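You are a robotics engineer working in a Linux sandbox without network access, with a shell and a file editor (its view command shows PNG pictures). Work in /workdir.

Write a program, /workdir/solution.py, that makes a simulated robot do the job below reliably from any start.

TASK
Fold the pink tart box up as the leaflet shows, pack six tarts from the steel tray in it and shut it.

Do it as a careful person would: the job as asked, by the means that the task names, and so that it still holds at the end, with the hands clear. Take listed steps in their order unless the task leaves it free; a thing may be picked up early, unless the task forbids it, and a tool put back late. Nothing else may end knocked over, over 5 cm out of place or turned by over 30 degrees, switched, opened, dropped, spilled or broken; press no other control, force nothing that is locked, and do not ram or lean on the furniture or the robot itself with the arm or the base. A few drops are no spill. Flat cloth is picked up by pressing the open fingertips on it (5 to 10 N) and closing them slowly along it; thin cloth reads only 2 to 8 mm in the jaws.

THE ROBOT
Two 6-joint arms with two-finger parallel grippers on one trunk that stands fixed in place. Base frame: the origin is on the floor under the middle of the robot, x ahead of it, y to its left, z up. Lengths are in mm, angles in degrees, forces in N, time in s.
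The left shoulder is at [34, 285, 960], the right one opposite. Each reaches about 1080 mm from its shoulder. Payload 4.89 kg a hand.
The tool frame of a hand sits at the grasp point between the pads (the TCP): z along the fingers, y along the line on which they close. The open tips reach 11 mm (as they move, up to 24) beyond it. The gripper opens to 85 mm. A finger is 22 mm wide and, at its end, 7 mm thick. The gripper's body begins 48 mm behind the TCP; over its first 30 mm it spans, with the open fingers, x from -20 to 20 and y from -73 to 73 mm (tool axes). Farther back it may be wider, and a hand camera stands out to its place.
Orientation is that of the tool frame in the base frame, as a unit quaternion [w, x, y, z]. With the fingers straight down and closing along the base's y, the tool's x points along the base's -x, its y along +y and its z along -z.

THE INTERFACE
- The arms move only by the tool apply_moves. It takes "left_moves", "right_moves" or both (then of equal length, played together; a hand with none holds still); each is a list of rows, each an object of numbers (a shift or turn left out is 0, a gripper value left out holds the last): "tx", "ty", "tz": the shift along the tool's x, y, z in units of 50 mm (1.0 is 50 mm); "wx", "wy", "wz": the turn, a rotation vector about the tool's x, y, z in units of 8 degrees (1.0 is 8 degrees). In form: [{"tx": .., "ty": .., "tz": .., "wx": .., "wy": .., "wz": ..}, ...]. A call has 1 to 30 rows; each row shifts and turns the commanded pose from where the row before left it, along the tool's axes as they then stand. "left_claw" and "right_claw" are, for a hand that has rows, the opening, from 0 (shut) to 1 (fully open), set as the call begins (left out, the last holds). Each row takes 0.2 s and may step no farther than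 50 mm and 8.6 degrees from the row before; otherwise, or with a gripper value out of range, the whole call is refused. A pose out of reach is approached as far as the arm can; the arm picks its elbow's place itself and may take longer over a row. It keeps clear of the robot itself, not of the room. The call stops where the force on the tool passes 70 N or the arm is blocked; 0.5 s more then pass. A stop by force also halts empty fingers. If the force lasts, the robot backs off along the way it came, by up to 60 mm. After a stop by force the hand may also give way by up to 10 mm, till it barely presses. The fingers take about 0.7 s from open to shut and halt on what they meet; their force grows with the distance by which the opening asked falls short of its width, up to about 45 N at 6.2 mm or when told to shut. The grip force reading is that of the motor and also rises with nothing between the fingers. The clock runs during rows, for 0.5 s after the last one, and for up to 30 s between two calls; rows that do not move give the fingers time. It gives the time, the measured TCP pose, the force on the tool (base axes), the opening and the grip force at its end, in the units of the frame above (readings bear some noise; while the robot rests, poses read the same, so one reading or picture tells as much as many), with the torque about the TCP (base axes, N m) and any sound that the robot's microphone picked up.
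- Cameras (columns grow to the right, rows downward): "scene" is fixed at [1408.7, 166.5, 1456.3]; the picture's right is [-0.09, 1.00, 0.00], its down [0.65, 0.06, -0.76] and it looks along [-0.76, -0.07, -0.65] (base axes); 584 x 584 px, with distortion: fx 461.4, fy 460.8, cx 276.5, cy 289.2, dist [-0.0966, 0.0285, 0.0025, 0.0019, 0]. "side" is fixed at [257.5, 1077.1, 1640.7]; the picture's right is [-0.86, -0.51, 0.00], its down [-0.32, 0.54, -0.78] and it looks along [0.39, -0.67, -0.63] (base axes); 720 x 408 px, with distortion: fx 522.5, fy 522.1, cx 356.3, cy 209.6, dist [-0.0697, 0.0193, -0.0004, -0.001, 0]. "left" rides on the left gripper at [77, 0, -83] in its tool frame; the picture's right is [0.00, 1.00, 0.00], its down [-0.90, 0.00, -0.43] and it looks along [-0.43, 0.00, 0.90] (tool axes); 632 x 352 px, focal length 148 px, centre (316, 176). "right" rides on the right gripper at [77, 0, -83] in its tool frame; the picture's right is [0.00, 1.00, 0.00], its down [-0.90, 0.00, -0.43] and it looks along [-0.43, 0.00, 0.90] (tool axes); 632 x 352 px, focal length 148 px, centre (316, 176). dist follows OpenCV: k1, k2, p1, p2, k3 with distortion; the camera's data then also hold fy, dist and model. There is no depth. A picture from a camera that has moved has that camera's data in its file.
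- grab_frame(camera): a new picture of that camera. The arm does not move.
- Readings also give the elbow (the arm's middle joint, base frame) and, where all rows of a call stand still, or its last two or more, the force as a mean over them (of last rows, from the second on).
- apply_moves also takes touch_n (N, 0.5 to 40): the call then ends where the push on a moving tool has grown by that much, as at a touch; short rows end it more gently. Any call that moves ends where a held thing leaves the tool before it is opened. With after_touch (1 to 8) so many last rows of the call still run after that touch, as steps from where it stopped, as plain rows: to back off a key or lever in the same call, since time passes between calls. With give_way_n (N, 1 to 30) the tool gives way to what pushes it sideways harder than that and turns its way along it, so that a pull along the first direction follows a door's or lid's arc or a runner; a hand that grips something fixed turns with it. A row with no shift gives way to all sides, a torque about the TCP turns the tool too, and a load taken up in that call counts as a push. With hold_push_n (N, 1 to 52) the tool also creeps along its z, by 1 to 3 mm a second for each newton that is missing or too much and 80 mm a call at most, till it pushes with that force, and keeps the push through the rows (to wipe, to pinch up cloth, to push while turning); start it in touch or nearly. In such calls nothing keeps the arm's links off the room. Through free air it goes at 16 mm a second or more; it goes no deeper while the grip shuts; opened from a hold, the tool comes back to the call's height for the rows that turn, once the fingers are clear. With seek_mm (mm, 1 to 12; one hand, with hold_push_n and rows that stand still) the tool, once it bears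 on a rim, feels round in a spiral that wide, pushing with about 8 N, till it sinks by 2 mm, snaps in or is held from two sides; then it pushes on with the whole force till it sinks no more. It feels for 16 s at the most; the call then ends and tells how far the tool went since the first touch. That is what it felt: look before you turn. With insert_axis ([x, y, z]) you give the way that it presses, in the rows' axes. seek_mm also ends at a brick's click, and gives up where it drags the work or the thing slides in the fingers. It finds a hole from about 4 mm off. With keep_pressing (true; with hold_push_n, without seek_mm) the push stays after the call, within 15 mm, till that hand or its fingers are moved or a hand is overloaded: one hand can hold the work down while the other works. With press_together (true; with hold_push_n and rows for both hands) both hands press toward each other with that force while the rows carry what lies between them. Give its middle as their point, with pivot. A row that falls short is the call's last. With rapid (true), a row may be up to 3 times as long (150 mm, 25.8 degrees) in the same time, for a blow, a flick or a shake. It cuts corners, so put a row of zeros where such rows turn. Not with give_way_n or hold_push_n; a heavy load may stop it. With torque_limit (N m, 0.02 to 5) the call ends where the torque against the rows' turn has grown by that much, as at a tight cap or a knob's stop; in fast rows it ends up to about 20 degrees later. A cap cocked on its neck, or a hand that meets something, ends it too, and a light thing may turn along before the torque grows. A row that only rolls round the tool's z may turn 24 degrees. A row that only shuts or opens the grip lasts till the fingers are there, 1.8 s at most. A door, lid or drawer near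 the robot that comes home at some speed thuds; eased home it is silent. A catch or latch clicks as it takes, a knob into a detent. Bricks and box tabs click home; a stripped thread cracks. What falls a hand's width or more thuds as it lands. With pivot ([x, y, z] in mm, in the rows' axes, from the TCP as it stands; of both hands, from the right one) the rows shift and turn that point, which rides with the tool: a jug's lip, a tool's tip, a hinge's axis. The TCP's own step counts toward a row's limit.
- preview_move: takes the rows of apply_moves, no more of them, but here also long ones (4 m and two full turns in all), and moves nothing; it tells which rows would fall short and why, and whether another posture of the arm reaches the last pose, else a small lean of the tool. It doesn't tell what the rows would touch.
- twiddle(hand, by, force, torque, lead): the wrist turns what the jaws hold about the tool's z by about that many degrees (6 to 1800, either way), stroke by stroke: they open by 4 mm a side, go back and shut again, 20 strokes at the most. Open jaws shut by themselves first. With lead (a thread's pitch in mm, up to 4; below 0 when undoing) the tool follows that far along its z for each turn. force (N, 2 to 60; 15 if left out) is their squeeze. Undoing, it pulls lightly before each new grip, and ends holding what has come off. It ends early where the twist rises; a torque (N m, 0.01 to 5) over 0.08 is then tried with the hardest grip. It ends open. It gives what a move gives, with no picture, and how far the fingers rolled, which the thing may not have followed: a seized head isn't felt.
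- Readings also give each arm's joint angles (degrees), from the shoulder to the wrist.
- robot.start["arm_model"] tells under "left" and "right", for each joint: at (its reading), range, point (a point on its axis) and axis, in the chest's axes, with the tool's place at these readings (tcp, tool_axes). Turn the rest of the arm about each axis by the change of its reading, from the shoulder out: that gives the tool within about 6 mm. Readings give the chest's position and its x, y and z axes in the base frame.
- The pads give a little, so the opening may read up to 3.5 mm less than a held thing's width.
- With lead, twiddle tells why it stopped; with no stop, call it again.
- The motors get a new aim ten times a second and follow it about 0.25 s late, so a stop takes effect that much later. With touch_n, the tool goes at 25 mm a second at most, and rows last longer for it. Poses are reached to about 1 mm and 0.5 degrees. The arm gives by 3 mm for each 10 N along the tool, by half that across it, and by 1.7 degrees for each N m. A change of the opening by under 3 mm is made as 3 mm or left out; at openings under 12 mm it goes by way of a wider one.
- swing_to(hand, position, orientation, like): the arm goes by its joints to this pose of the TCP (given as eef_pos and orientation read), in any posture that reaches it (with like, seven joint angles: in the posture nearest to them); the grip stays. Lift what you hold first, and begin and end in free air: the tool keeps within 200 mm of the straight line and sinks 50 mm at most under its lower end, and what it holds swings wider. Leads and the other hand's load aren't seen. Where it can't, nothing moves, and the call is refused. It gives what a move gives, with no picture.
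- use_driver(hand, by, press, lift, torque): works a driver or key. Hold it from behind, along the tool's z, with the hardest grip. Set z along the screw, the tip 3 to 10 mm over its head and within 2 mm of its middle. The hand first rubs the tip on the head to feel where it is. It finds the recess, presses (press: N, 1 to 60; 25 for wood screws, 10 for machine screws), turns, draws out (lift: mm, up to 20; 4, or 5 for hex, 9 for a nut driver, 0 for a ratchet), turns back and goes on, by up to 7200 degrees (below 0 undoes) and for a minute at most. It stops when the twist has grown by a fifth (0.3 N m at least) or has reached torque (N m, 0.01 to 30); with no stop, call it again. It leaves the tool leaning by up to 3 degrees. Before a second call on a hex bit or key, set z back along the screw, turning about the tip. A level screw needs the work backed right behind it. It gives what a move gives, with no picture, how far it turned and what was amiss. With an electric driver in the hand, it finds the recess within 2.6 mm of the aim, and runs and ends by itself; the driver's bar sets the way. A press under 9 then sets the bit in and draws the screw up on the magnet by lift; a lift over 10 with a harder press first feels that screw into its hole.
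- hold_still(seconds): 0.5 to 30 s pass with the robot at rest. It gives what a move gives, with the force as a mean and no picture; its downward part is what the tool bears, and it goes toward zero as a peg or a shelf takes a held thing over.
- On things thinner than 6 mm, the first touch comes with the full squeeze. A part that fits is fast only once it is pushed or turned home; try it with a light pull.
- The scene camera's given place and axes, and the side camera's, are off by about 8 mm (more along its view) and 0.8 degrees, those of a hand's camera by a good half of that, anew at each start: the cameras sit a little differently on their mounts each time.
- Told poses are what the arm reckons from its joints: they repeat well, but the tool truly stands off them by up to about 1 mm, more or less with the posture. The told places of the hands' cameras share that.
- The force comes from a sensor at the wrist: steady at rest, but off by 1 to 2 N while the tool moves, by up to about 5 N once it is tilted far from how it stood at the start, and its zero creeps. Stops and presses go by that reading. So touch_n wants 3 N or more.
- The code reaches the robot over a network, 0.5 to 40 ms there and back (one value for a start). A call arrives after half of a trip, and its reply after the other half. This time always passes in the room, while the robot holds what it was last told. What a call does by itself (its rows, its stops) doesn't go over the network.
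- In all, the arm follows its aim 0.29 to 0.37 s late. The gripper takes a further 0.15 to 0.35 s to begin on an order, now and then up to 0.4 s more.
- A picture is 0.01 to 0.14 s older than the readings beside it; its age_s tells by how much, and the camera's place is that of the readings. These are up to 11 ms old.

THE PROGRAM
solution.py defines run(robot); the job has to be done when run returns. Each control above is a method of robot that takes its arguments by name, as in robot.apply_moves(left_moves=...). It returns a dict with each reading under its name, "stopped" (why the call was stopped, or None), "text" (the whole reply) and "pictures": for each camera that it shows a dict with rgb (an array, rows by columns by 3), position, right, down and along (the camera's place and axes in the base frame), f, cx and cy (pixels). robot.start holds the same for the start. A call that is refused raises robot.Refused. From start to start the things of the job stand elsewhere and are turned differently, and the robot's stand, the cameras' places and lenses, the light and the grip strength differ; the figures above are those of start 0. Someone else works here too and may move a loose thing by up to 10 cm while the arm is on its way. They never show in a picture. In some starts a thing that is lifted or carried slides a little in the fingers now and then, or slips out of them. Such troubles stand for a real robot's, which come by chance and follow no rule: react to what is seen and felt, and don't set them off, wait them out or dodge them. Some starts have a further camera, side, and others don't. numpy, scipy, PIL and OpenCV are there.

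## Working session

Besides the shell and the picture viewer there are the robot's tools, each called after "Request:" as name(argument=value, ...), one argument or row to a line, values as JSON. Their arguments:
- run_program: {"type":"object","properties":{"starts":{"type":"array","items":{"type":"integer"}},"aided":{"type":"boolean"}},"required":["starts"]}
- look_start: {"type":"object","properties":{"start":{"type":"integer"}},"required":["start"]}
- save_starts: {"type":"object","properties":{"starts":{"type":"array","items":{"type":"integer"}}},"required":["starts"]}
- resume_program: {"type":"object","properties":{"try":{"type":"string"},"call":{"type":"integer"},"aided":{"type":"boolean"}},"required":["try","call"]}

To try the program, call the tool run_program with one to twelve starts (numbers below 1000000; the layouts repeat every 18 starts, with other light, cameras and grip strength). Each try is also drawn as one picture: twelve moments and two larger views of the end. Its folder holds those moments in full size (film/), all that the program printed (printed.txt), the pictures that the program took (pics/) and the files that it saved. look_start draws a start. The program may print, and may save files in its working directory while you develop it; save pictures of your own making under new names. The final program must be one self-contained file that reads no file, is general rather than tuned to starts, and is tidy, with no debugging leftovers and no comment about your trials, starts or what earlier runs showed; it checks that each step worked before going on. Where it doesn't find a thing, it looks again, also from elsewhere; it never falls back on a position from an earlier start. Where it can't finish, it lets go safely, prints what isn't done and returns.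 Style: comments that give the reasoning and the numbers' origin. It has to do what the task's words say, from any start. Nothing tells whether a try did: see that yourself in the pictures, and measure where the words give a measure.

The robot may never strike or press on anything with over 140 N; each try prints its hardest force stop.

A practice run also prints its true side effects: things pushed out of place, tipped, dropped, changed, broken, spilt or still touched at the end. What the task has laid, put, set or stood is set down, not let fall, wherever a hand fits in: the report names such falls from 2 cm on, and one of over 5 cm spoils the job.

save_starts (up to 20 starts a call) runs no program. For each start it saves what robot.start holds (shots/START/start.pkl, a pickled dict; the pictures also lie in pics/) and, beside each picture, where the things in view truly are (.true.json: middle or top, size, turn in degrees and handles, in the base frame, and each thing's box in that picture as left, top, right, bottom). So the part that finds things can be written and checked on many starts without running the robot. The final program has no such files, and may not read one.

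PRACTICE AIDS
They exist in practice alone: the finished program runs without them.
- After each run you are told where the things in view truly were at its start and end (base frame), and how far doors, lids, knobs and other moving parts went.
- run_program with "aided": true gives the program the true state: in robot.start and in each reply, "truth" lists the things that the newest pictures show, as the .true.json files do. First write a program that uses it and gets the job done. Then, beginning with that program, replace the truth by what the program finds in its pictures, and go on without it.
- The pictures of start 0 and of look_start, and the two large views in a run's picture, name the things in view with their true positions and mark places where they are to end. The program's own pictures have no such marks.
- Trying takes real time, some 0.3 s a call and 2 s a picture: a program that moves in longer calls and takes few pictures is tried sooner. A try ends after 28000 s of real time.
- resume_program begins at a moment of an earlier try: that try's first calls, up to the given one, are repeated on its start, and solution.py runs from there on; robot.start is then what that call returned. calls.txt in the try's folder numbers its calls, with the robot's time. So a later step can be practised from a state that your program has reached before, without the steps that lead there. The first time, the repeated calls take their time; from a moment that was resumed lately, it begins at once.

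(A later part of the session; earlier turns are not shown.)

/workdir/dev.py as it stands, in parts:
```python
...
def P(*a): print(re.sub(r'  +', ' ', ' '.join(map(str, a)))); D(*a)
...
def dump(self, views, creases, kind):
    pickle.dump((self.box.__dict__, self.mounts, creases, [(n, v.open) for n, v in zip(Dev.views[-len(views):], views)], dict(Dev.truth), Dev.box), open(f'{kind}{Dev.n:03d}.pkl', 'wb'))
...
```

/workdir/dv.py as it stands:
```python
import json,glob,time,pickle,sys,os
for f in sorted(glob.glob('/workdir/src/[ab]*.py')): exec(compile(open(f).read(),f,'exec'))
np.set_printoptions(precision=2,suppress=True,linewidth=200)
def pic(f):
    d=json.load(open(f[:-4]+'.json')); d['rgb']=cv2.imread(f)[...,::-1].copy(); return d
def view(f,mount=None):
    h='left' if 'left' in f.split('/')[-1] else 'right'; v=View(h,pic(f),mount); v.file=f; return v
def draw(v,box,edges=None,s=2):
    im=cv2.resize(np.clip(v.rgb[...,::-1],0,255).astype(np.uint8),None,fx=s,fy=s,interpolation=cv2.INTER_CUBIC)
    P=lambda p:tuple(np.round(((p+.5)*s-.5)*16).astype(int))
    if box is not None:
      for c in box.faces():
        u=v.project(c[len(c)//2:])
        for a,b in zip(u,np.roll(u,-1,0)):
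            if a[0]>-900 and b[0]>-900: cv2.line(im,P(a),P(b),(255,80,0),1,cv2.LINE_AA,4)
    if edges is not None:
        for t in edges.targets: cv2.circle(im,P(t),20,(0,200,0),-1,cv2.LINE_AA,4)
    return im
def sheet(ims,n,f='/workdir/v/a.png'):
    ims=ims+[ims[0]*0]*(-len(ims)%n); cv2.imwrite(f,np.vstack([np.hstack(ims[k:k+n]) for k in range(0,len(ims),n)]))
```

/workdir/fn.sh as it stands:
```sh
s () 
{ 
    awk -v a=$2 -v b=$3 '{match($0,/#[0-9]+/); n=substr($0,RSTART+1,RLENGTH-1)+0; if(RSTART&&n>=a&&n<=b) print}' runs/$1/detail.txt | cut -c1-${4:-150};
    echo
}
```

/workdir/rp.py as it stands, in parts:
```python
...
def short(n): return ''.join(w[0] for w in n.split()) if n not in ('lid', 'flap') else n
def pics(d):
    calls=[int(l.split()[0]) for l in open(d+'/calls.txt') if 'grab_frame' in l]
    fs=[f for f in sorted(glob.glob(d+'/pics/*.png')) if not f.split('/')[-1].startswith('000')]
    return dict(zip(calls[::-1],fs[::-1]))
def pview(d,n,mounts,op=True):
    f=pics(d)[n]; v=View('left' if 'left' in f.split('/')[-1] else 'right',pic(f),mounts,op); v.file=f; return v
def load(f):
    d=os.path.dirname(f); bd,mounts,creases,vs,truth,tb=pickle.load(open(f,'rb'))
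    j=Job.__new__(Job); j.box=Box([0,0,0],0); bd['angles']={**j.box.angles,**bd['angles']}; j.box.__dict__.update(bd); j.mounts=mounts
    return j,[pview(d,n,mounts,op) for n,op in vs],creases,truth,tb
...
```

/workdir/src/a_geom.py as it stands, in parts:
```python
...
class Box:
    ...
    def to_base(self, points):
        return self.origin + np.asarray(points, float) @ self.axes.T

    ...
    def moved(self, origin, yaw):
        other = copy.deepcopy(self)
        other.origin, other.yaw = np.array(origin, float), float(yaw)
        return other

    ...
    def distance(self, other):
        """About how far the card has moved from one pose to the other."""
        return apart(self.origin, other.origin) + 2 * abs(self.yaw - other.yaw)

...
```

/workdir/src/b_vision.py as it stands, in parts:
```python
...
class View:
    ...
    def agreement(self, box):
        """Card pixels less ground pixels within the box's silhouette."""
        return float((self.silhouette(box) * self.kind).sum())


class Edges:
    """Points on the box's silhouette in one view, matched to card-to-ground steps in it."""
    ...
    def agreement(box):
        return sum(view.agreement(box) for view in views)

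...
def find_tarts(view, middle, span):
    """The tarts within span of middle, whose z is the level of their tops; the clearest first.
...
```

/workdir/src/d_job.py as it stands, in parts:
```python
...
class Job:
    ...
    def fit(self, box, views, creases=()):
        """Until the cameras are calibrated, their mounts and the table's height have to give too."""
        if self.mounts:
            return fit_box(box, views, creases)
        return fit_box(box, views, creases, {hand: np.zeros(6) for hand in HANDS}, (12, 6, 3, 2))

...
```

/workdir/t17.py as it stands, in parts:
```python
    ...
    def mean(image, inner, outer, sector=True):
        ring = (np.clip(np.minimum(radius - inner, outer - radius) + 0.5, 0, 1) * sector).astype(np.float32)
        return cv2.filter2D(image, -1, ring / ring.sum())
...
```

```bash
cd /workdir && python3 - <<'EOF'
exec(open('/workdir/rp.py').read().split("if __name__")[0])
d='runs/053_start17'; P=pics(d); ks=sorted(P)
ims=[cv2.imread(P[n]) for n in (201,203,213,215,229,[k for k in ks if k>232][0])]
sheet(ims,2)
EOF
. ./fn.sh; s 053_start17 233 240 130
```

```text
#234 483.4 carry:1121 r[ 96 -224 35]F[-1 0 -1]w43 g1.6 
 tarts#235 span11 n1 [0.1 0.9 6.4]
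#236 486.4 carry:1127 r[ -0 -25 67]F[ 0 0 -0]w43 g1.6 
 confirm#237 carry:1128 q0.85 d0.5
#238 488.2 carry:1132 r[57 33 35]F[-0 -0 0]w43 g1.2 
 tarts#239 span11 n1 [0.4 1. 6.7]
#240 489.2 carry:1134 r[57 33 32]F[-1 0 0]w43 g1.3 
```

View /workdir/v/a.png

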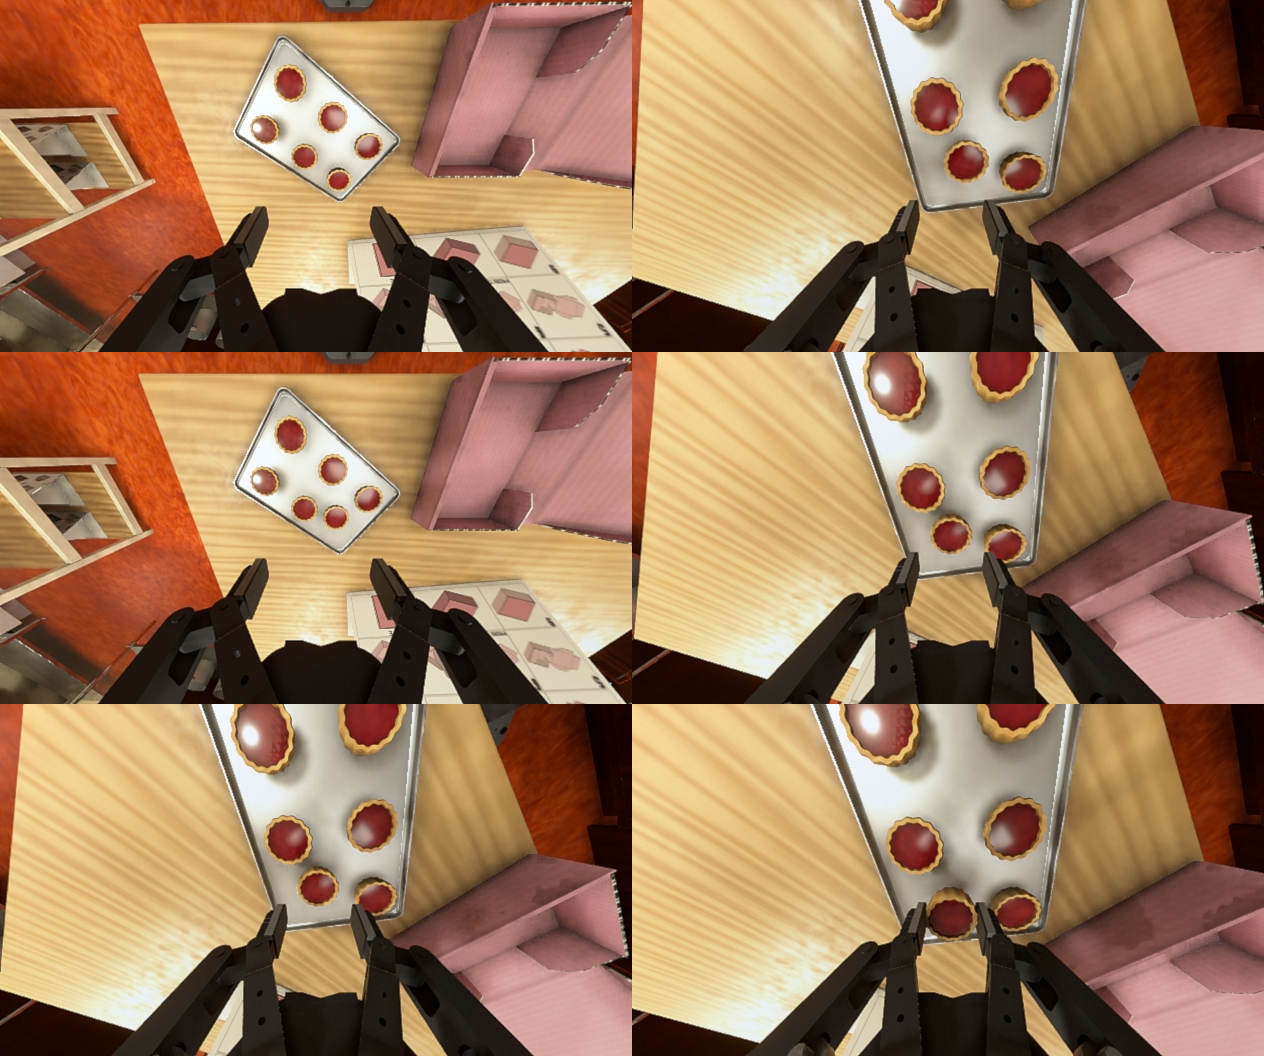

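```bash
cd /workdir && python3 - <<'EOF'
exec(open('/workdir/rp.py').read().split("if __name__")[0])
d='runs/053_start17'; j=load(d+'/m211.pkl')[0]
C=np.array([[0,1,0],[-.9022,0,-.4312],[-.4312,0,.9022]]).T
for n in (203,215,229,235):
    v=pview(d,n,j.mounts); ax=v.told[1]@C.T; tcp=v.told[0]-ax@[77,0,-83]
    print(n,tcp,ax[:,1],ax[:,2])
    for t in find_tarts(v,np.r_[tcp[:2],760.5],130): print('   ',t,'tool',(t-tcp)@ax)
EOF
grep -n "^21[5-8] " runs/053_start17/calls.txt | cut -c1-600
```

```text
203 [ 768.65 -109.13  822.63] [-0.7   0.71  0.  ] [ 0.  0. -1.]
    [ 655.65 -125.13  760.5 ] tool [92.02 67.57 62.05]
    [ 721.65 -173.13  760.5 ] tool [ 78.55 -12.92  61.86]
    [ 738.65 -115.13  760.5 ] tool [25.79 16.56 62.09]
    [703.65 -60.13 760.5 ] tool [12.24 80.33 62.31]
215 [ 740.09 -114.83  822.27] [-0.7   0.72  0.  ] [-0.01 -0.   -1.  ]
    [ 722.09 -172.83  760.5 ] tool [ 52.87 -29.29  62.05]
    [ 739.09 -114.83  760.5 ] tool [ 0.29  0.52 61.77]
    [ 656.09 -124.83  760.5 ] tool [66.83 51.12 62.39]
    [704.09 -59.83 760.5 ] tool [-12.87  64.37  61.87]
229 [ 739.05 -114.55  822.27] [-0.7   0.71  0.  ] [-0.01 -0.   -1.  ]
    [ 722.05 -173.55  760.5 ] tool [ 53.15 -30.32  61.98]
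    [ 739.05 -115.55  760.5 ] tool [ 0.35 -0.9  61.77]
    [ 657.05 -124.55  760.5 ] tool [65.1 50.2 62.3]
    [702.05 -56.55 760.5 ] tool [-14.67  67.1   61.89]
235 [ 738.46 -114.82  797.5 ] [-0.7   0.71  0.  ] [ 0.  0. -1.]
    [ 721.46 -173.82  760.5 ] tool [ 53.62 -30.21  36.75]
    [ 656.46 -124.82  760.5 ] tool [65.63 50.31 36.82]
    [702.46 -55.82 760.5 ] tool [-15.54  67.26  37.15]
215:215 452.7 s grab_frame
216:216 453.7 s apply_moves
217:217 455.7 s apply_moves
218:218 458.2 s apply_moves
```

```bash
cd /workdir && python3 - <<'EOF'
exec(open('/workdir/rp.py').read().split("if __name__")[0])
ims=[]
for f in ('053_start9/c182','053_start9/c189','053_start17/c184','053_start16/c224'):
    j,vs,creases,truth,tb=load(f'runs/{f}.pkl'); b,q=j.fit(j.box,vs); v=vs[0]
    print(f,q,b.distance(j.box),j.box.origin,tb and tb['centre'],{short(k):round(x) for k,x in j.box.angles.items()})
    ims+=[draw(v,j.box,Edges(v,b,1.5),1),cv2.cvtColor(np.clip(127+127*v.kind,0,255).astype(np.uint8),cv2.COLOR_GRAY2BGR)]
sheet(ims,2)
EOF
grep -h "confirm#" runs/05[23]*/detail.txt | awk '{split($2,a,":"); k=a[1]; q=substr($3,2)+0; d=substr($4,2)+0; n[k]++; if(!(k in m)||q<m[k])m[k]=q; if(d>x[k])x[k]=d; s[k]+=q} END{for(k in n)print k,n[k],"min",m[k],"mean",s[k]/n[k],"dmax",x[k]}'
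```

```text
053_start9/c182 0.12716763005780346 5.4222697335979895 [648.99 140.97 739.47] [650.0, 140.0, 741.0] {'fw': 97, 'wt': 90, 'iw': 90, 'bw': 0, 'lid': 0, 'flap': 70, 'nt': 0, 'ns': 90, 'nw': 97, 'nfe': 90, 'nbe': 90, 'ft': 0, 'fs': 90, 'ffe': 90, 'fbe': 90}
053_start9/c189 0.5196078431372549 1.4780657804662258 [649.5  140.41 739.47] [650.0, 140.0, 741.0] {'fw': 97, 'wt': 90, 'iw': 90, 'bw': 1, 'lid': -1, 'flap': 70, 'nt': 0, 'ns': 90, 'nw': 97, 'nfe': 90, 'nbe': 90, 'ft': 0, 'fs': 90, 'ffe': 90, 'fbe': 90}
053_start17/c184 0.7419354838709677 6.031928406400205 [594.21 124.56 739.32] [595.0, 126.0, 741.0] {'fw': 97, 'wt': 90, 'iw': 90, 'bw': 0, 'lid': 0, 'flap': 67, 'nt': 0, 'ns': 90, 'nw': 98, 'nfe': 90, 'nbe': 90, 'ft': 0, 'fs': 90, 'ffe': 90, 'fbe': 90}
053_start16/c224 0.44537815126050423 3.5092767722431413 [693.77  60.51 740.37] [694.0, 60.0, 741.0] {'fw': 97, 'wt': 90, 'iw': 90, 'bw': 34, 'lid': 0, 'flap': 68, 'nt': 0, 'ns': 90, 'nw': 97, 'nfe': 90, 'nbe': 90, 'ft': 0, 'fs': 90, 'ffe': 90, 'fbe': 90}
shut 10 min 0.64 mean 0.766 dmax 4.2
carry 61 min 0.45 mean 0.879672 dmax 3.6
drag 44 min 0.66 mean 0.883182 dmax 5.1
raise_lid 12 min 0.13 mean 0.749167 dmax 6
pin 110 min 0.82 mean 0.897273 dmax 3.2
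```

View /workdir/v/a.png

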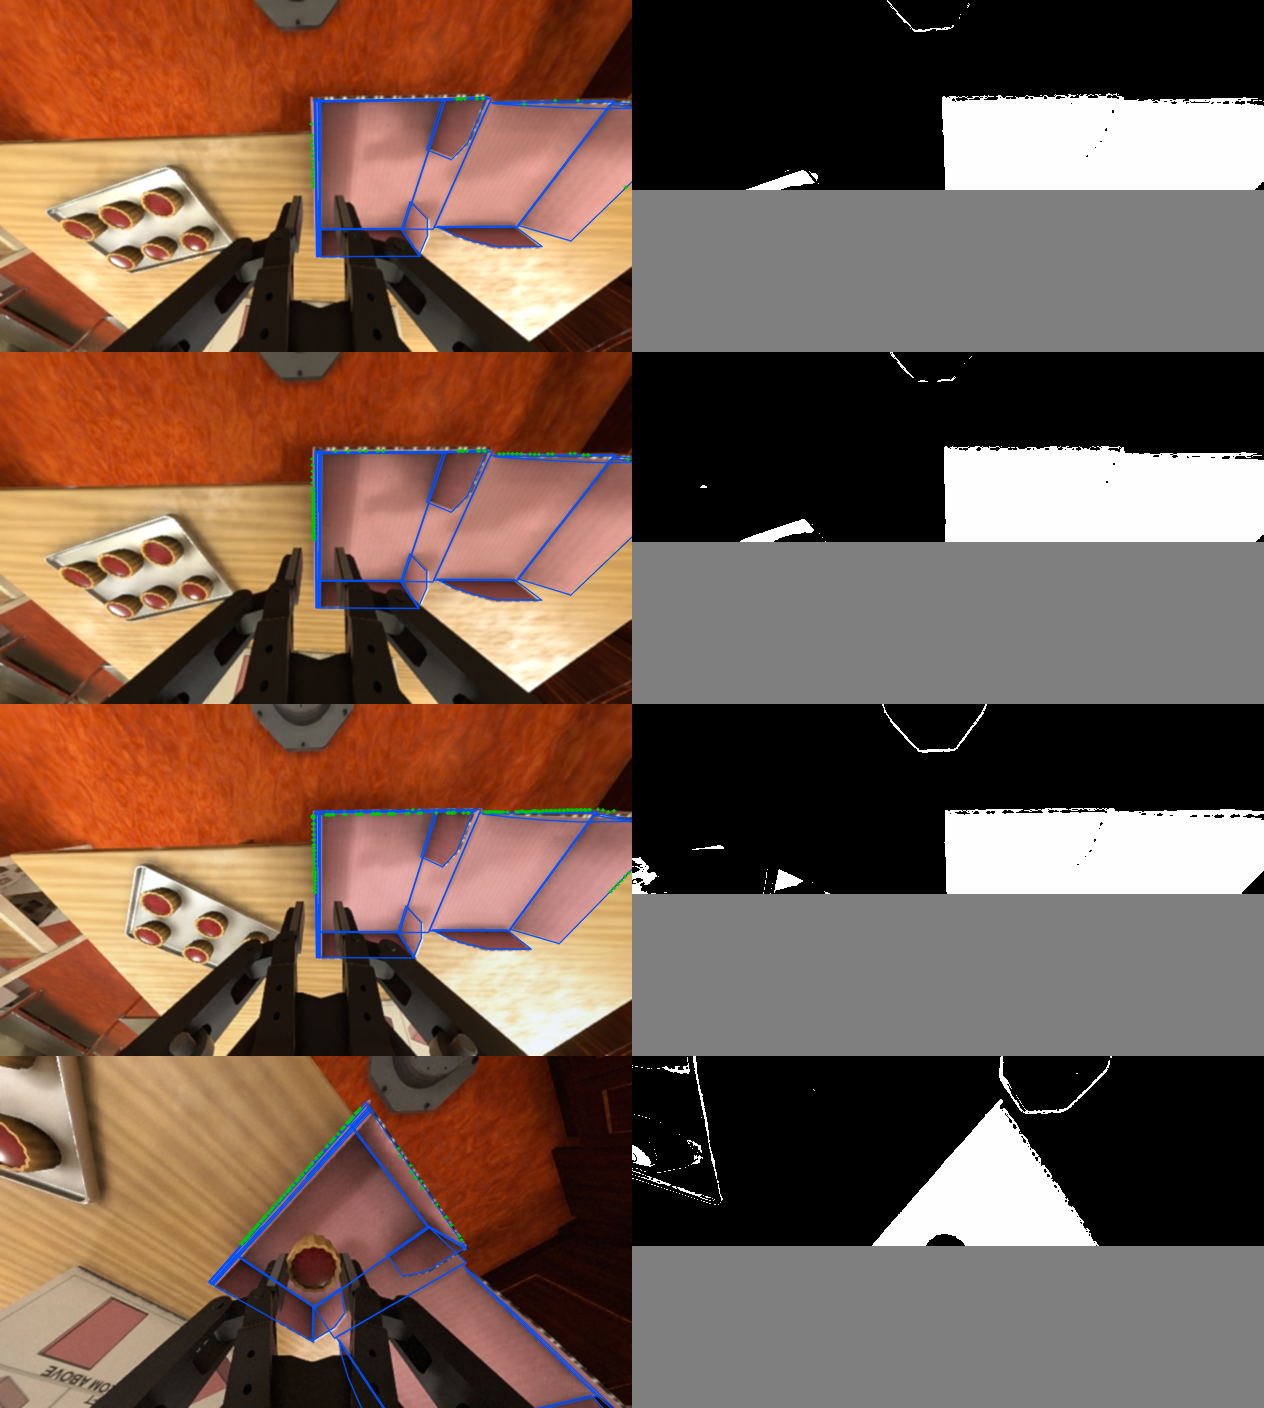

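```bash
cd /workdir && grep -h "no longer" runs/05*/detail.txt | grep TROUBLE | cut -c1-60; grep -l "no longer" runs/05*/detail.txt | xargs -I{} sh -c 'grep -h "== pack1" {}' | cut -c1-20; cat > t19.py <<'EOF'
import sys
exec(open('/workdir/rp.py').read().split("if __name__")[0])
from multiprocessing import Pool
def gain(box,vs,s=14):
    ag=lambda b:sum(v.agreement(b) for v in vs)
    return max(ag(box.moved(box.to_base([x,y,0]),box.yaw)) for x,y in ((s,0),(-s,0),(0,s),(0,-s)))-ag(box)
def one(f):
    j,vs,creases,truth,tb=load(f); n=int(f[-7:-4]); d=os.path.dirname(f)
    kind=[l for l in open(d+'/detail.txt') if f'confirm#{n} ' in l]; kind=kind[0].split()[1].split(':')[0] if kind else '?'
    rng=np.random.default_rng(n); out=[]
    for r in (0,25,60,95):
        a=rng.uniform(0,6.28); b=j.box.moved(j.box.origin+[r*np.cos(a),r*np.sin(a),0],j.box.yaw)
        fb,q=j.fit(b,vs); out.append((gain(b,vs),q,fb.distance(b)))
    return f,kind,j.mounts is not None,np.array(out)
cv2.setNumThreads(1)
with Pool(2) as P: R=P.map(one,sorted(glob.glob('runs/05[23]*/c*.pkl')),4)
pickle.dump(R,open('gain.pkl','wb'))
EOF
time python3 t19.py; python3 - <<'EOF'
import pickle,numpy as np
np.set_printoptions(precision=2,suppress=True,linewidth=200)
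R=pickle.load(open('/workdir/gain.pkl','rb'))
for k in sorted({(r[1],r[2]) for r in R}):
    A=np.array([r[3] for r in R if (r[1],r[2])==k]); print(k,len(A))
    for i in range(4): print('  ',i,'gain',np.percentile(A[:,i,0],[0,10,50,90,100]).round(),'old test fires',((A[:,i,1]<=.4)|(A[:,i,2]>(10 if k[1] else 22))).mean().round(2))
EOF
```

```text
TROUBLE #288 the tart is no longer there pack:1151 carry:110
TROUBLE #281 the tart is no longer there pack:1151 carry:110
TROUBLE #270 the tart is no longer there pack:1171 carry:111
TROUBLE #203 the tart is no longer there pack:1171 carry:111
TROUBLE #310 the tart is no longer there pack:1171 carry:111
TROUBLE #203 the tart is no longer there pack:1171 carry:111
== pack1 #182 t=389.
== pack1 #197 t=420.
== pack1 #195 t=404.
== pack1 #197 t=422.
('carry', True) 61
   0 gain [-2672. -2323. -1951. -1670. -1567.] old test fires 0.0
   1 gain [1873. 2365. 3969. 5113. 5303.] old test fires 0.8
   2 gain [ 526. 1289. 4256. 5349. 5719.] old test fires 0.93
   3 gain [ 181.  627. 2219. 5452. 6035.] old test fires 0.93
('drag', False) 26
   0 gain [-14491. -12410.  -8526.  -4903.  -2919.] old test fires 0.0
   1 gain [ 5662.  7996. 10583. 12328. 14781.] old test fires 0.46
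   2 gain [ 1084.  2939.  5386.  9710. 12842.] old test fires 0.81
   3 gain [ 1611.  2252.  5083.  8958. 11422.] old test fires 0.85
('drag', True) 18
   0 gain [-12424. -11750. -10086.  -4900.  -3721.] old test fires 0.0
   1 gain [ 8314. 10538. 14222. 36642. 50644.] old test fires 1.0
   2 gain [ 3855.  4089.  7977. 19224. 31228.] old test fires 1.0
   3 gain [ 1720.  3222.  6102. 13943. 17247.] old test fires 1.0
('pin', True) 110
   0 gain [-3187. -2620. -1812.  -832.  -733.] old test fires 0.0
   1 gain [ 808. 1198. 2956. 4692. 5181.] old test fires 0.99
   2 gain [ -84.  889. 1917. 4511. 5274.] old test fires 0.99
   3 gain [ 698. 1162. 2664. 4899. 5813.] old test fires 1.0
('raise_lid', True) 12
   0 gain [-1348. -1332. -1100. -1054. -1036.] old test fires 0.08
   1 gain [1782. 1872. 3673. 5645. 5892.] old test fires 1.0
   2 gain [2783. 2926. 6950. 7902. 8155.] old test fires 1.0
   3 gain [2239. 2874. 4935. 6449. 7173.] old test fires 1.0
('shut', True) 10
   0 gain [-951. -901. -668. -298. -124.] old test fires 0.0
   1 gain [1170. 1750. 3266. 4438. 4672.] old test fires 1.0
   2 gain [ 984. 1024. 1672. 3646. 4331.] old test fires 1.0
   3 gain [ 676.  842. 1848. 5368. 7392.] old test fires 1.0
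real	0m54.193s
user	1m46.694s
sys	0m0.338s
```

```bash
cd /workdir && grep -h -B2 "span11 n0" runs/05*/detail.txt | cut -c1-110 | grep -v "^--" | head -30; echo; for f in runs/05[23]*/detail.txt; do echo $f $(grep -B1 "span11 n1" $f | grep -o "w[0-9]* g[0-9.]*" | sed 's/w[0-9]* g//' | sort -n | sed -n '1p;2p;$p'); done; grep -h "be=" runs/05[0-3]*/detail.txt | grep "ffe" | cut -c1-140 | sed 's/.*ns=/ns=/'
```

```text
#244 483.1 carry:1124 r[58 35 31]F[ 0 -1 0]w43 g1.4 
#245 484.6 carry:1125 r[59 34 8]F[ 1 -1 2]w43 g1.7 STOP 3 the held thi 
 tarts#246 span11 n0
#202 425.6 carry:1106 r[ 152 -300 8]F[ 1 -0 1]w44 g1.2 
#204 428.4 carry:1107 r[ 152 -300 34]F[-0 -0 0]w44 g0.0 STOP 2 the held thi 
 tarts#205 span11 n0
#243 482.3 carry:1106 r[ 106 -236 9]F[-0 0 1]w44 g1.1 
#245 485.0 carry:1107 r[ 106 -236 34]F[-0 -1 -1]w43 g0.0 STOP 2 the held thi 
 tarts#246 span11 n0
#288 536.8 carry:1120 r[ 21 -393 9]F[1 0 1]w43 g1.8 
#290 540.0 carry:1121 r[ 20 -393 34]F[ 0 -1 -1]w42 g0.1 STOP 2 the held thi 
 tarts#291 span11 n0
 confirm#214 carry:1128 q0.88 d1.2
#215 437.1 carry:1132 r[57 34 36]F[-1 -1 -1]w43 g1.1 
 tarts#216 span11 n0
#229 457.8 carry:1120 r[57 33 8]F[-1 -1 1]w44 g1.8 
#231 459.9 carry:1121 r[57 33 33]F[-1 -1 -1]w44 g1.7 
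 tarts#232 span11 n0
#245 480.4 carry:1120 r[56 33 8]F[-0 -1 1]w43 g1.6 
#247 482.4 carry:1121 r[57 32 33]F[-1 -1 -1]w43 g1.6 
 tarts#248 span11 n0
#261 503.0 carry:1120 r[57 33 7]F[-0 -1 2]w44 g1.4 
#263 505.1 carry:1121 r[56 32 33]F[-1 -1 -1]w44 g1.7 
 tarts#264 span11 n0
#277 525.4 carry:1120 r[55 33 7]F[-1 -1 2]w43 g1.0 
#279 527.4 carry:1121 r[55 32 33]F[-0 -1 -1]w43 g2.1 
 tarts#280 span11 n0

runs/052_start10/detail.txt 1.5 1.7 2.5
runs/052_start14/detail.txt 0.7 1.0 2.8
runs/052_start3/detail.txt 0.9 1.0 1.9
runs/052_start6/detail.txt 1.2 1.4 2.4
runs/052_start7/detail.txt 1.3 1.3 2.3
runs/052_start8/detail.txt 0.9 0.9 2.4
runs/053_start11/detail.txt 0.8 0.8 3.2
runs/053_start12/detail.txt 2.0 2.0
runs/053_start16/detail.txt 1.4 1.6 2.9
runs/053_start17/detail.txt 0.5 0.7 1.9
runs/053_start9/detail.txt 1.0 1.3 2.3
#70 133.4 fold_panel:885 l[70 28 13]F[ 2 1 27]w31 ffe=-79 fbe=-80 fs=164 
#71 134.8 fold_panel:886 l[98 29 41]F[-0 0 -0]w30 STOP 5 the held thi ffe=-39 fbe=-40 fs=109 
ns=88/89? fs=91/88? nbe=90/90 fbe=90/88 nfe=90/90 ffe=90/90
#55 104.1 fold_panel:885 l[70 28 13]F[ 2 2 27]w32 fbe=-80 fs=163 ffe=-79 
#56 105.3 fold_panel:886 l[99 29 41]F[-0 0 -1]w30 STOP 5 the held thi fbe=-40 fs=108 ffe=-38 
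ns=88/88? fs=89/88? nbe=90/87 fbe=90/88 nfe=90/86 ffe=90/88
#70 128.9 fold_panel:885 l[71 28 13]F[ 2 2 31]w31 ffe=-80 fbe=-80 fs=164 
#71 130.1 fold_panel:886 l[92 29 38]F[1 0 1]w30 STOP 4 the held thi ffe=-39 fbe=-40 fs=120 
ns=89/88? fs=91/89? nbe=90/88 fbe=90/89 nfe=90/87 ffe=90/89
#70 132.7 fold_panel:885 l[71 28 13]F[ 4 0 26]w31 fbe=-80 fs=163 ffe=-80 
#71 133.8 fold_panel:886 l[87 28 36]F[-0 1 1]w27 STOP 4 the held thi fbe=-41 fs=126 ffe=-40 
ns=89/90? fs=91/88? nbe=90/88 fbe=90/90 nfe=90/87 ffe=90/91
#69 133.3 fold_panel:885 l[72 28 14]F[ 7 2 29]w32 fbe=-80 fs=164 ffe=-80 
#70 134.7 fold_panel:886 l[95 28 40]F[1 0 1]w30 STOP 4 the held thi fbe=-40 fs=116 ffe=-39 
ns=89/89? fs=92/89? nbe=90/89 fbe=90/87 nfe=90/88 ffe=90/88
#55 108.2 fold_panel:885 l[70 28 13]F[ 2 1 27]w32 fbe=-80 fs=164 ffe=-79 
#56 109.6 fold_panel:886 l[102 28 41]F[-1 1 1]w30 STOP 5 the held thi fbe=-40 fs=104 ffe=-39 
ns=89/89? fs=90/87? nbe=90/89 fbe=90/90 nfe=90/90 ffe=90/90
#55 108.1 fold_panel:891 l[71 28 14]F[ 4 1 28]w30 ffe=-80 fbe=-80 fs=164 
#56 109.5 fold_panel:892 l[102 28 42]F[-1 1 -0]w29 STOP 5 the held thi ffe=-39 fbe=-40 fs=103 
ns=89/89? fs=91/89? nbe=90/87 fbe=90/90 nfe=90/87 ffe=90/88
#55 108.5 fold_panel:891 l[71 28 12]F[ 3 2 22]w32 ffe=-80 fbe=-80 fs=163 
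#56 109.7 fold_panel:892 l[88 28 36]F[ 1 -1 0]w30 STOP 4 the held thi ffe=-40 fbe=-41 fs=124 
ns=89/89? fs=90/88? nbe=90/89 fbe=90/92 nfe=90/88 ffe=90/87
#55 108.1 fold_panel:891 l[70 28 13]F[ 1 2 28]w32 fbe=-80 fs=164 ffe=-79 
#56 109.5 fold_panel:892 l[101 29 41]F[-0 1 0]w30 STOP 5 the held thi fbe=-40 fs=103 ffe=-39 
ns=89/89? fs=90/87? nbe=90/88 fbe=90/88 nfe=90/89 ffe=90/90
#70 135.4 fold_panel:891 l[72 29 13]F[ 8 1 25]w30 fbe=-80 fs=164 ffe=-80 
#71 137.9 fold_panel:892 l[125 30 98]F[ 0 -1 1]w29 fbe=-41 fs=89 ffe=-40 
ns=88/88? fs=92/89? nbe=90/88 fbe=90/88 nfe=90/88 ffe=90/92
#55 106.9 fold_panel:891 l[69 28 13]F[ 1 2 27]w31 fbe=-80 fs=163 ffe=-79 
#56 108.4 fold_panel:892 l[106 29 42]F[ 1 -0 -0]w30 STOP 5 the held thi fbe=-40 fs=98 ffe=-38 
ns=89/89? fs=90/88? nbe=90/89 fbe=90/88 nfe=90/90 ffe=90/88
#56 111.5 fold_panel:891 l[72 28 12]F[ 4 1 24]w30 ffe=-80 fbe=-80 fs=163 
#57 113.9 fold_panel:892 l[125 29 97]F[-1 1 0]w29 ffe=-40 fbe=-41 fs=90 
ns=89/89? fs=91/89? nbe=54/88 fbe=90/88 nfe=90/87 ffe=90/88
#73 137.7 fold_panel:891 l[71 29 13]F[ 4 0 29]w28 fs=164 fbe=-80 ffe=-80 
#74 138.9 fold_panel:892 l[92 29 38]F[ 1 -0 -0]w29 STOP 4 the held thi fs=119 fbe=-41 ffe=-40 
ns=90/90? fs=90/88? nbe=90/88 fbe=90/89 nfe=90/89 ffe=90/88
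#56 109.4 fold_panel:891 l[71 28 13]F[ 2 1 28]w31 fbe=-80 fs=164 ffe=-80 
#57 110.7 fold_panel:892 l[94 29 39]F[ 0 -0 1]w40 STOP 4 the held thi fbe=-40 fs=114 ffe=-38 
ns=89/89? fs=91/88? nbe=90/88 fbe=90/89 nfe=90/87 ffe=90/88
#56 111.0 fold_panel:891 l[70 29 12]F[ 0 1 28]w31 ffe=-79 fbe=-80 fs=164 
#57 112.4 fold_panel:892 l[106 29 42]F[ 0 -0 -0]w30 STOP 5 the held thi ffe=-38 fbe=-40 fs=98 
ns=88/88? fs=91/88? nbe=90/89 fbe=90/88 nfe=90/88 ffe=90/90
#56 113.0 fold_panel:891 l[72 29 13]F[ 4 0 31]w31 ffe=-80 fbe=-80 fs=164 
#57 114.5 fold_panel:892 l[102 29 42]F[ 0 -1 -0]w30 STOP 5 the held thi ffe=-39 fbe=-40 fs=104 
ns=89/89? fs=90/88? nbe=90/90 fbe=90/91 nfe=90/88 ffe=90/88
#56 111.7 fold_panel:891 l[70 28 13]F[ 0 1 27]w31 ffe=-79 fbe=-80 fs=163 
#57 113.1 fold_panel:892 l[98 28 41]F[-0 0 0]w29 STOP 5 the held thi ffe=-38 fbe=-40 fs=108 
ns=89/89? fs=91/88? nbe=90/88 fbe=90/88 nfe=90/89 ffe=90/89
```

View /workdir/v/leaflet.png

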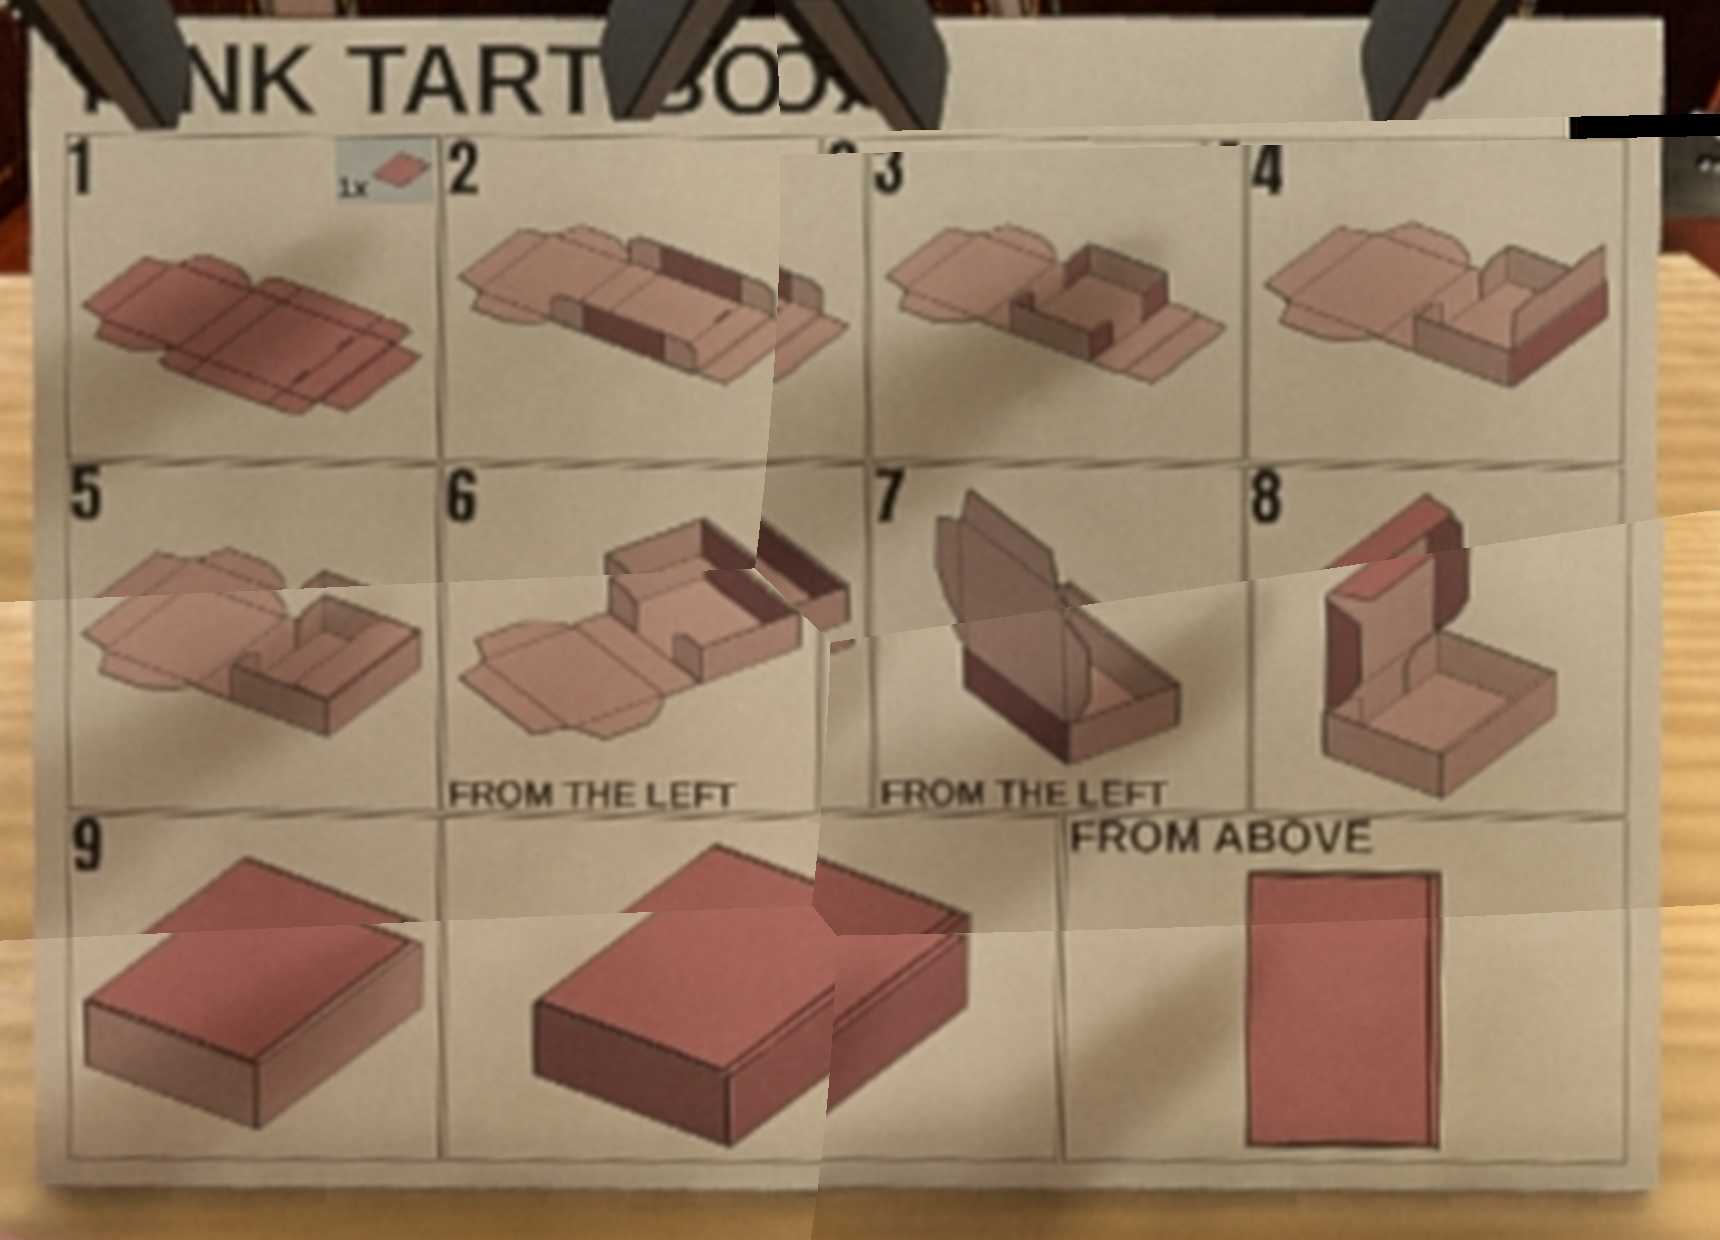

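View /workdir/runs/053_start17/film.png

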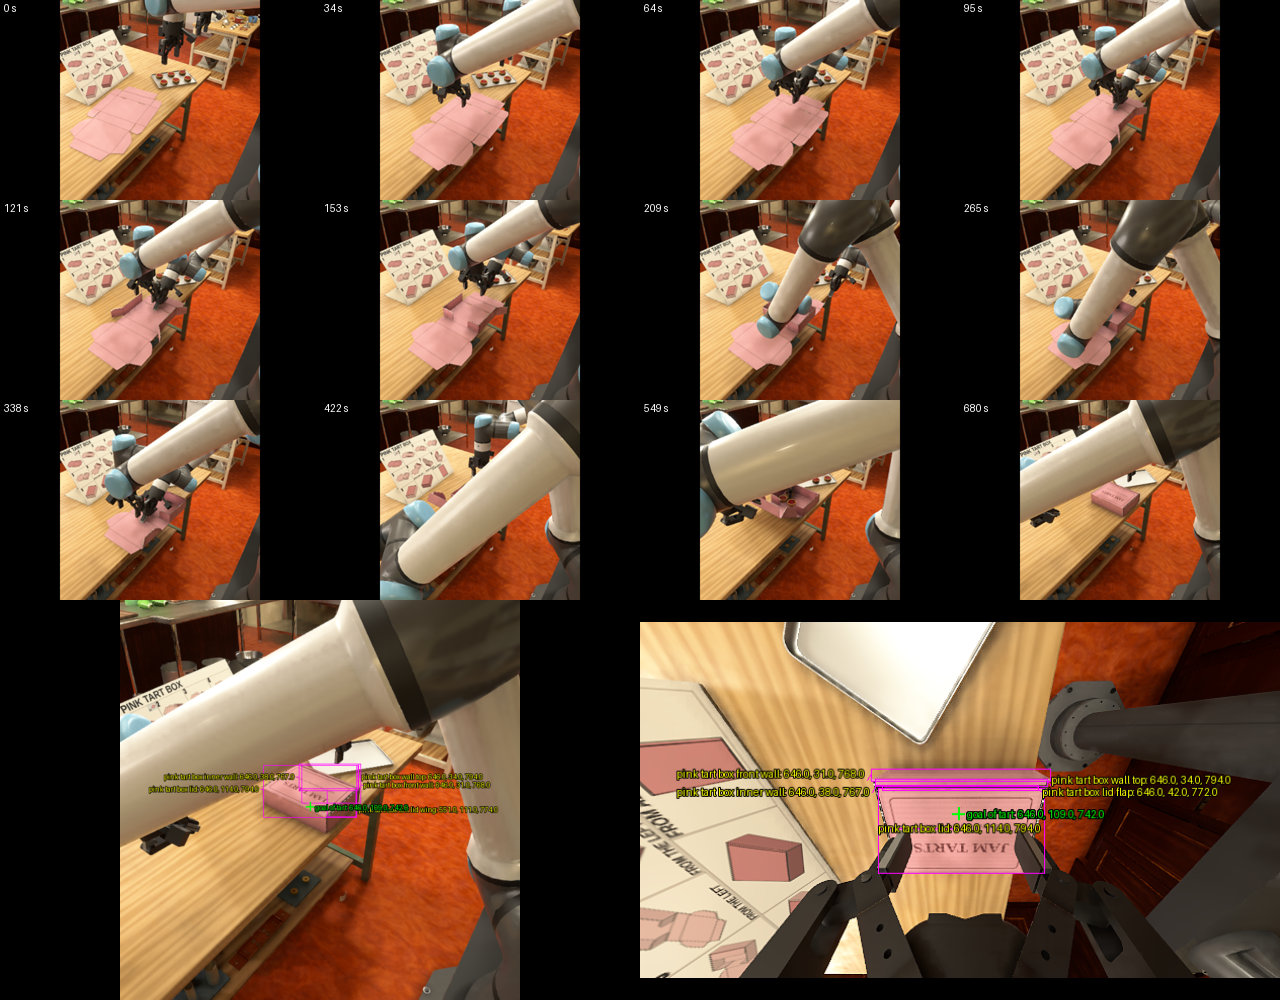

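```bash
cd /workdir && . ./fn.sh; s 053_start12 184 200 170;  s 053_start16 178 200 170
```

```text
 see#184 q0.89 0s err[-0.1 -1.1 -0.1] -0.1 flap=67/70
#185 376.7 unpin:739 r[ -2 153 41]F[ 0 2 -3]w0 
== raise_lid #185 t=376.7 [647.9 127.9 739.9] -0.1
#186 381.6 raise_lid:1047 l[-86 319 102]F[ 0 3 -0]w0 r[-21 -72 96]F[-0 -1 -0]w26 
 confirm#187 raise_lid:1048 q0.92 d1.5
#188 382.5 raise_lid:1049 r[-20 -73 64]F[-0 -1 -1]w26 
#189 384.7 raise_lid:1050 r[-20 -73 24]F[-1 -1 -1]w26 
#190 387.0 raise_lid:1052 r[-20 -73 24]F[-0 -1 -1]w8 
#191 388.6 scoop:958 l[-89 321 20]F[-0 3 -1]w0 
#192 392.0 scoop:959 l[-88 286 -16]F[ 0 4 -1]w0 
#193 398.3 raise_lid:1056 l[-88 57 174]F[ 0 5 -1]w0 lid=10 
#194 403.1 raise_lid:1057 l[-84 361 90]F[ 1 4 -0]w0 
#195 407.0 raise_lid:1059 r[-20 -73 25]F[-1 -0 -1]w8 
#196 409.1 raise_lid:1061 r[-20 -73 100]F[-0 -1 -1]w26 
#197 412.1 survey:671 r[-114 0 171]F[-3 -1 -4]w85 bw=34 
#199 415.9 survey:672 r[ 1 -50 111]F[-1 -1 -1]w85 
 see#200 q0.79 1s err[-0.7 -0.7 -0.1] 0.4 bw=33/34? lid=2/10?
== pack1 #200 t=415.9 [693.3 59.3 739.9] 0.4

#178 367.0 fold_panel:892 l[ -0 295 98]F[-0 -0 -0]w30 flap=69 
#179 369.6 inspect:685 l[ 0 229 110]F[-1 0 -0]w85 
 see#180 q0.88 0s err[-0.3 -0.3 0.4] 0.0 flap=68/69
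#181 371.3 unpin:739 r[ -2 153 41]F[-2 1 -2]w0 
== raise_lid #181 t=371.3 [649.7 132.7 740.4] -2.0
#182 375.9 survey_tarts:715 r[ 202 -431 166]F[ 0 1 -0]w85 
 tarts#183 span300 n6 [1.3 2.6 6.9] [0.3 1.6 6.9] [1.3 1.6 6.9] [1.3 1.6 6.9] [1.3 0.6 6.9] [0.3 0.6 6.9]
#184 381.9 drag:762 l[ -1 193 66]F[-1 -2 0]w0 r[-2 15 63]F[-2 -0 -1]w0 
 confirm#186 drag:763 q0.78 d3.2
#187 384.4 sink:760 l[ 0 194 21]F[-1 -1 1]w0 r[-0 16 21]F[-1 0 -1]w0 
#188 385.9 sink:760 l[ 0 194 6]F[-1 -1 0]w0 r[-0 16 6]F[-1 1 -1]w0 STOP 5 the force on iw=90 wt=89 
 confirm#190 drag:768 q0.66 d4.2
#191 389.1 drag:775 l[ -0 193 3]F[ 2 -1 5]w0 r[ 1 16 4]F[0 3 6]w0 
#192 390.7 drag:776 l[ -1 194 61]F[-1 -1 -0]w0 r[-1 16 60]F[-1 0 -2]w0 
#193 394.3 survey:674 l[ 1 84 111]F[-0 0 -0]w85 r[ 1 -75 112]F[-1 0 -0]w85 
 see#195 q0.96 0s err[0.1 0.7 0.4] -0.3
#196 399.1 raise_lid:1047 l[-85 321 101]F[-1 -3 -0]w0 r[-20 -73 95]F[-0 0 -0]w26 
 confirm#197 raise_lid:1048 q0.84 d1.8
#198 400.1 raise_lid:1049 r[-20 -73 65]F[0 0 0]w26 
#199 402.3 raise_lid:1050 r[-20 -73 24]F[-0 -0 -0]w26 
#200 404.3 raise_lid:1052 r[-20 -73 25]F[-0 0 -1]w8 
```

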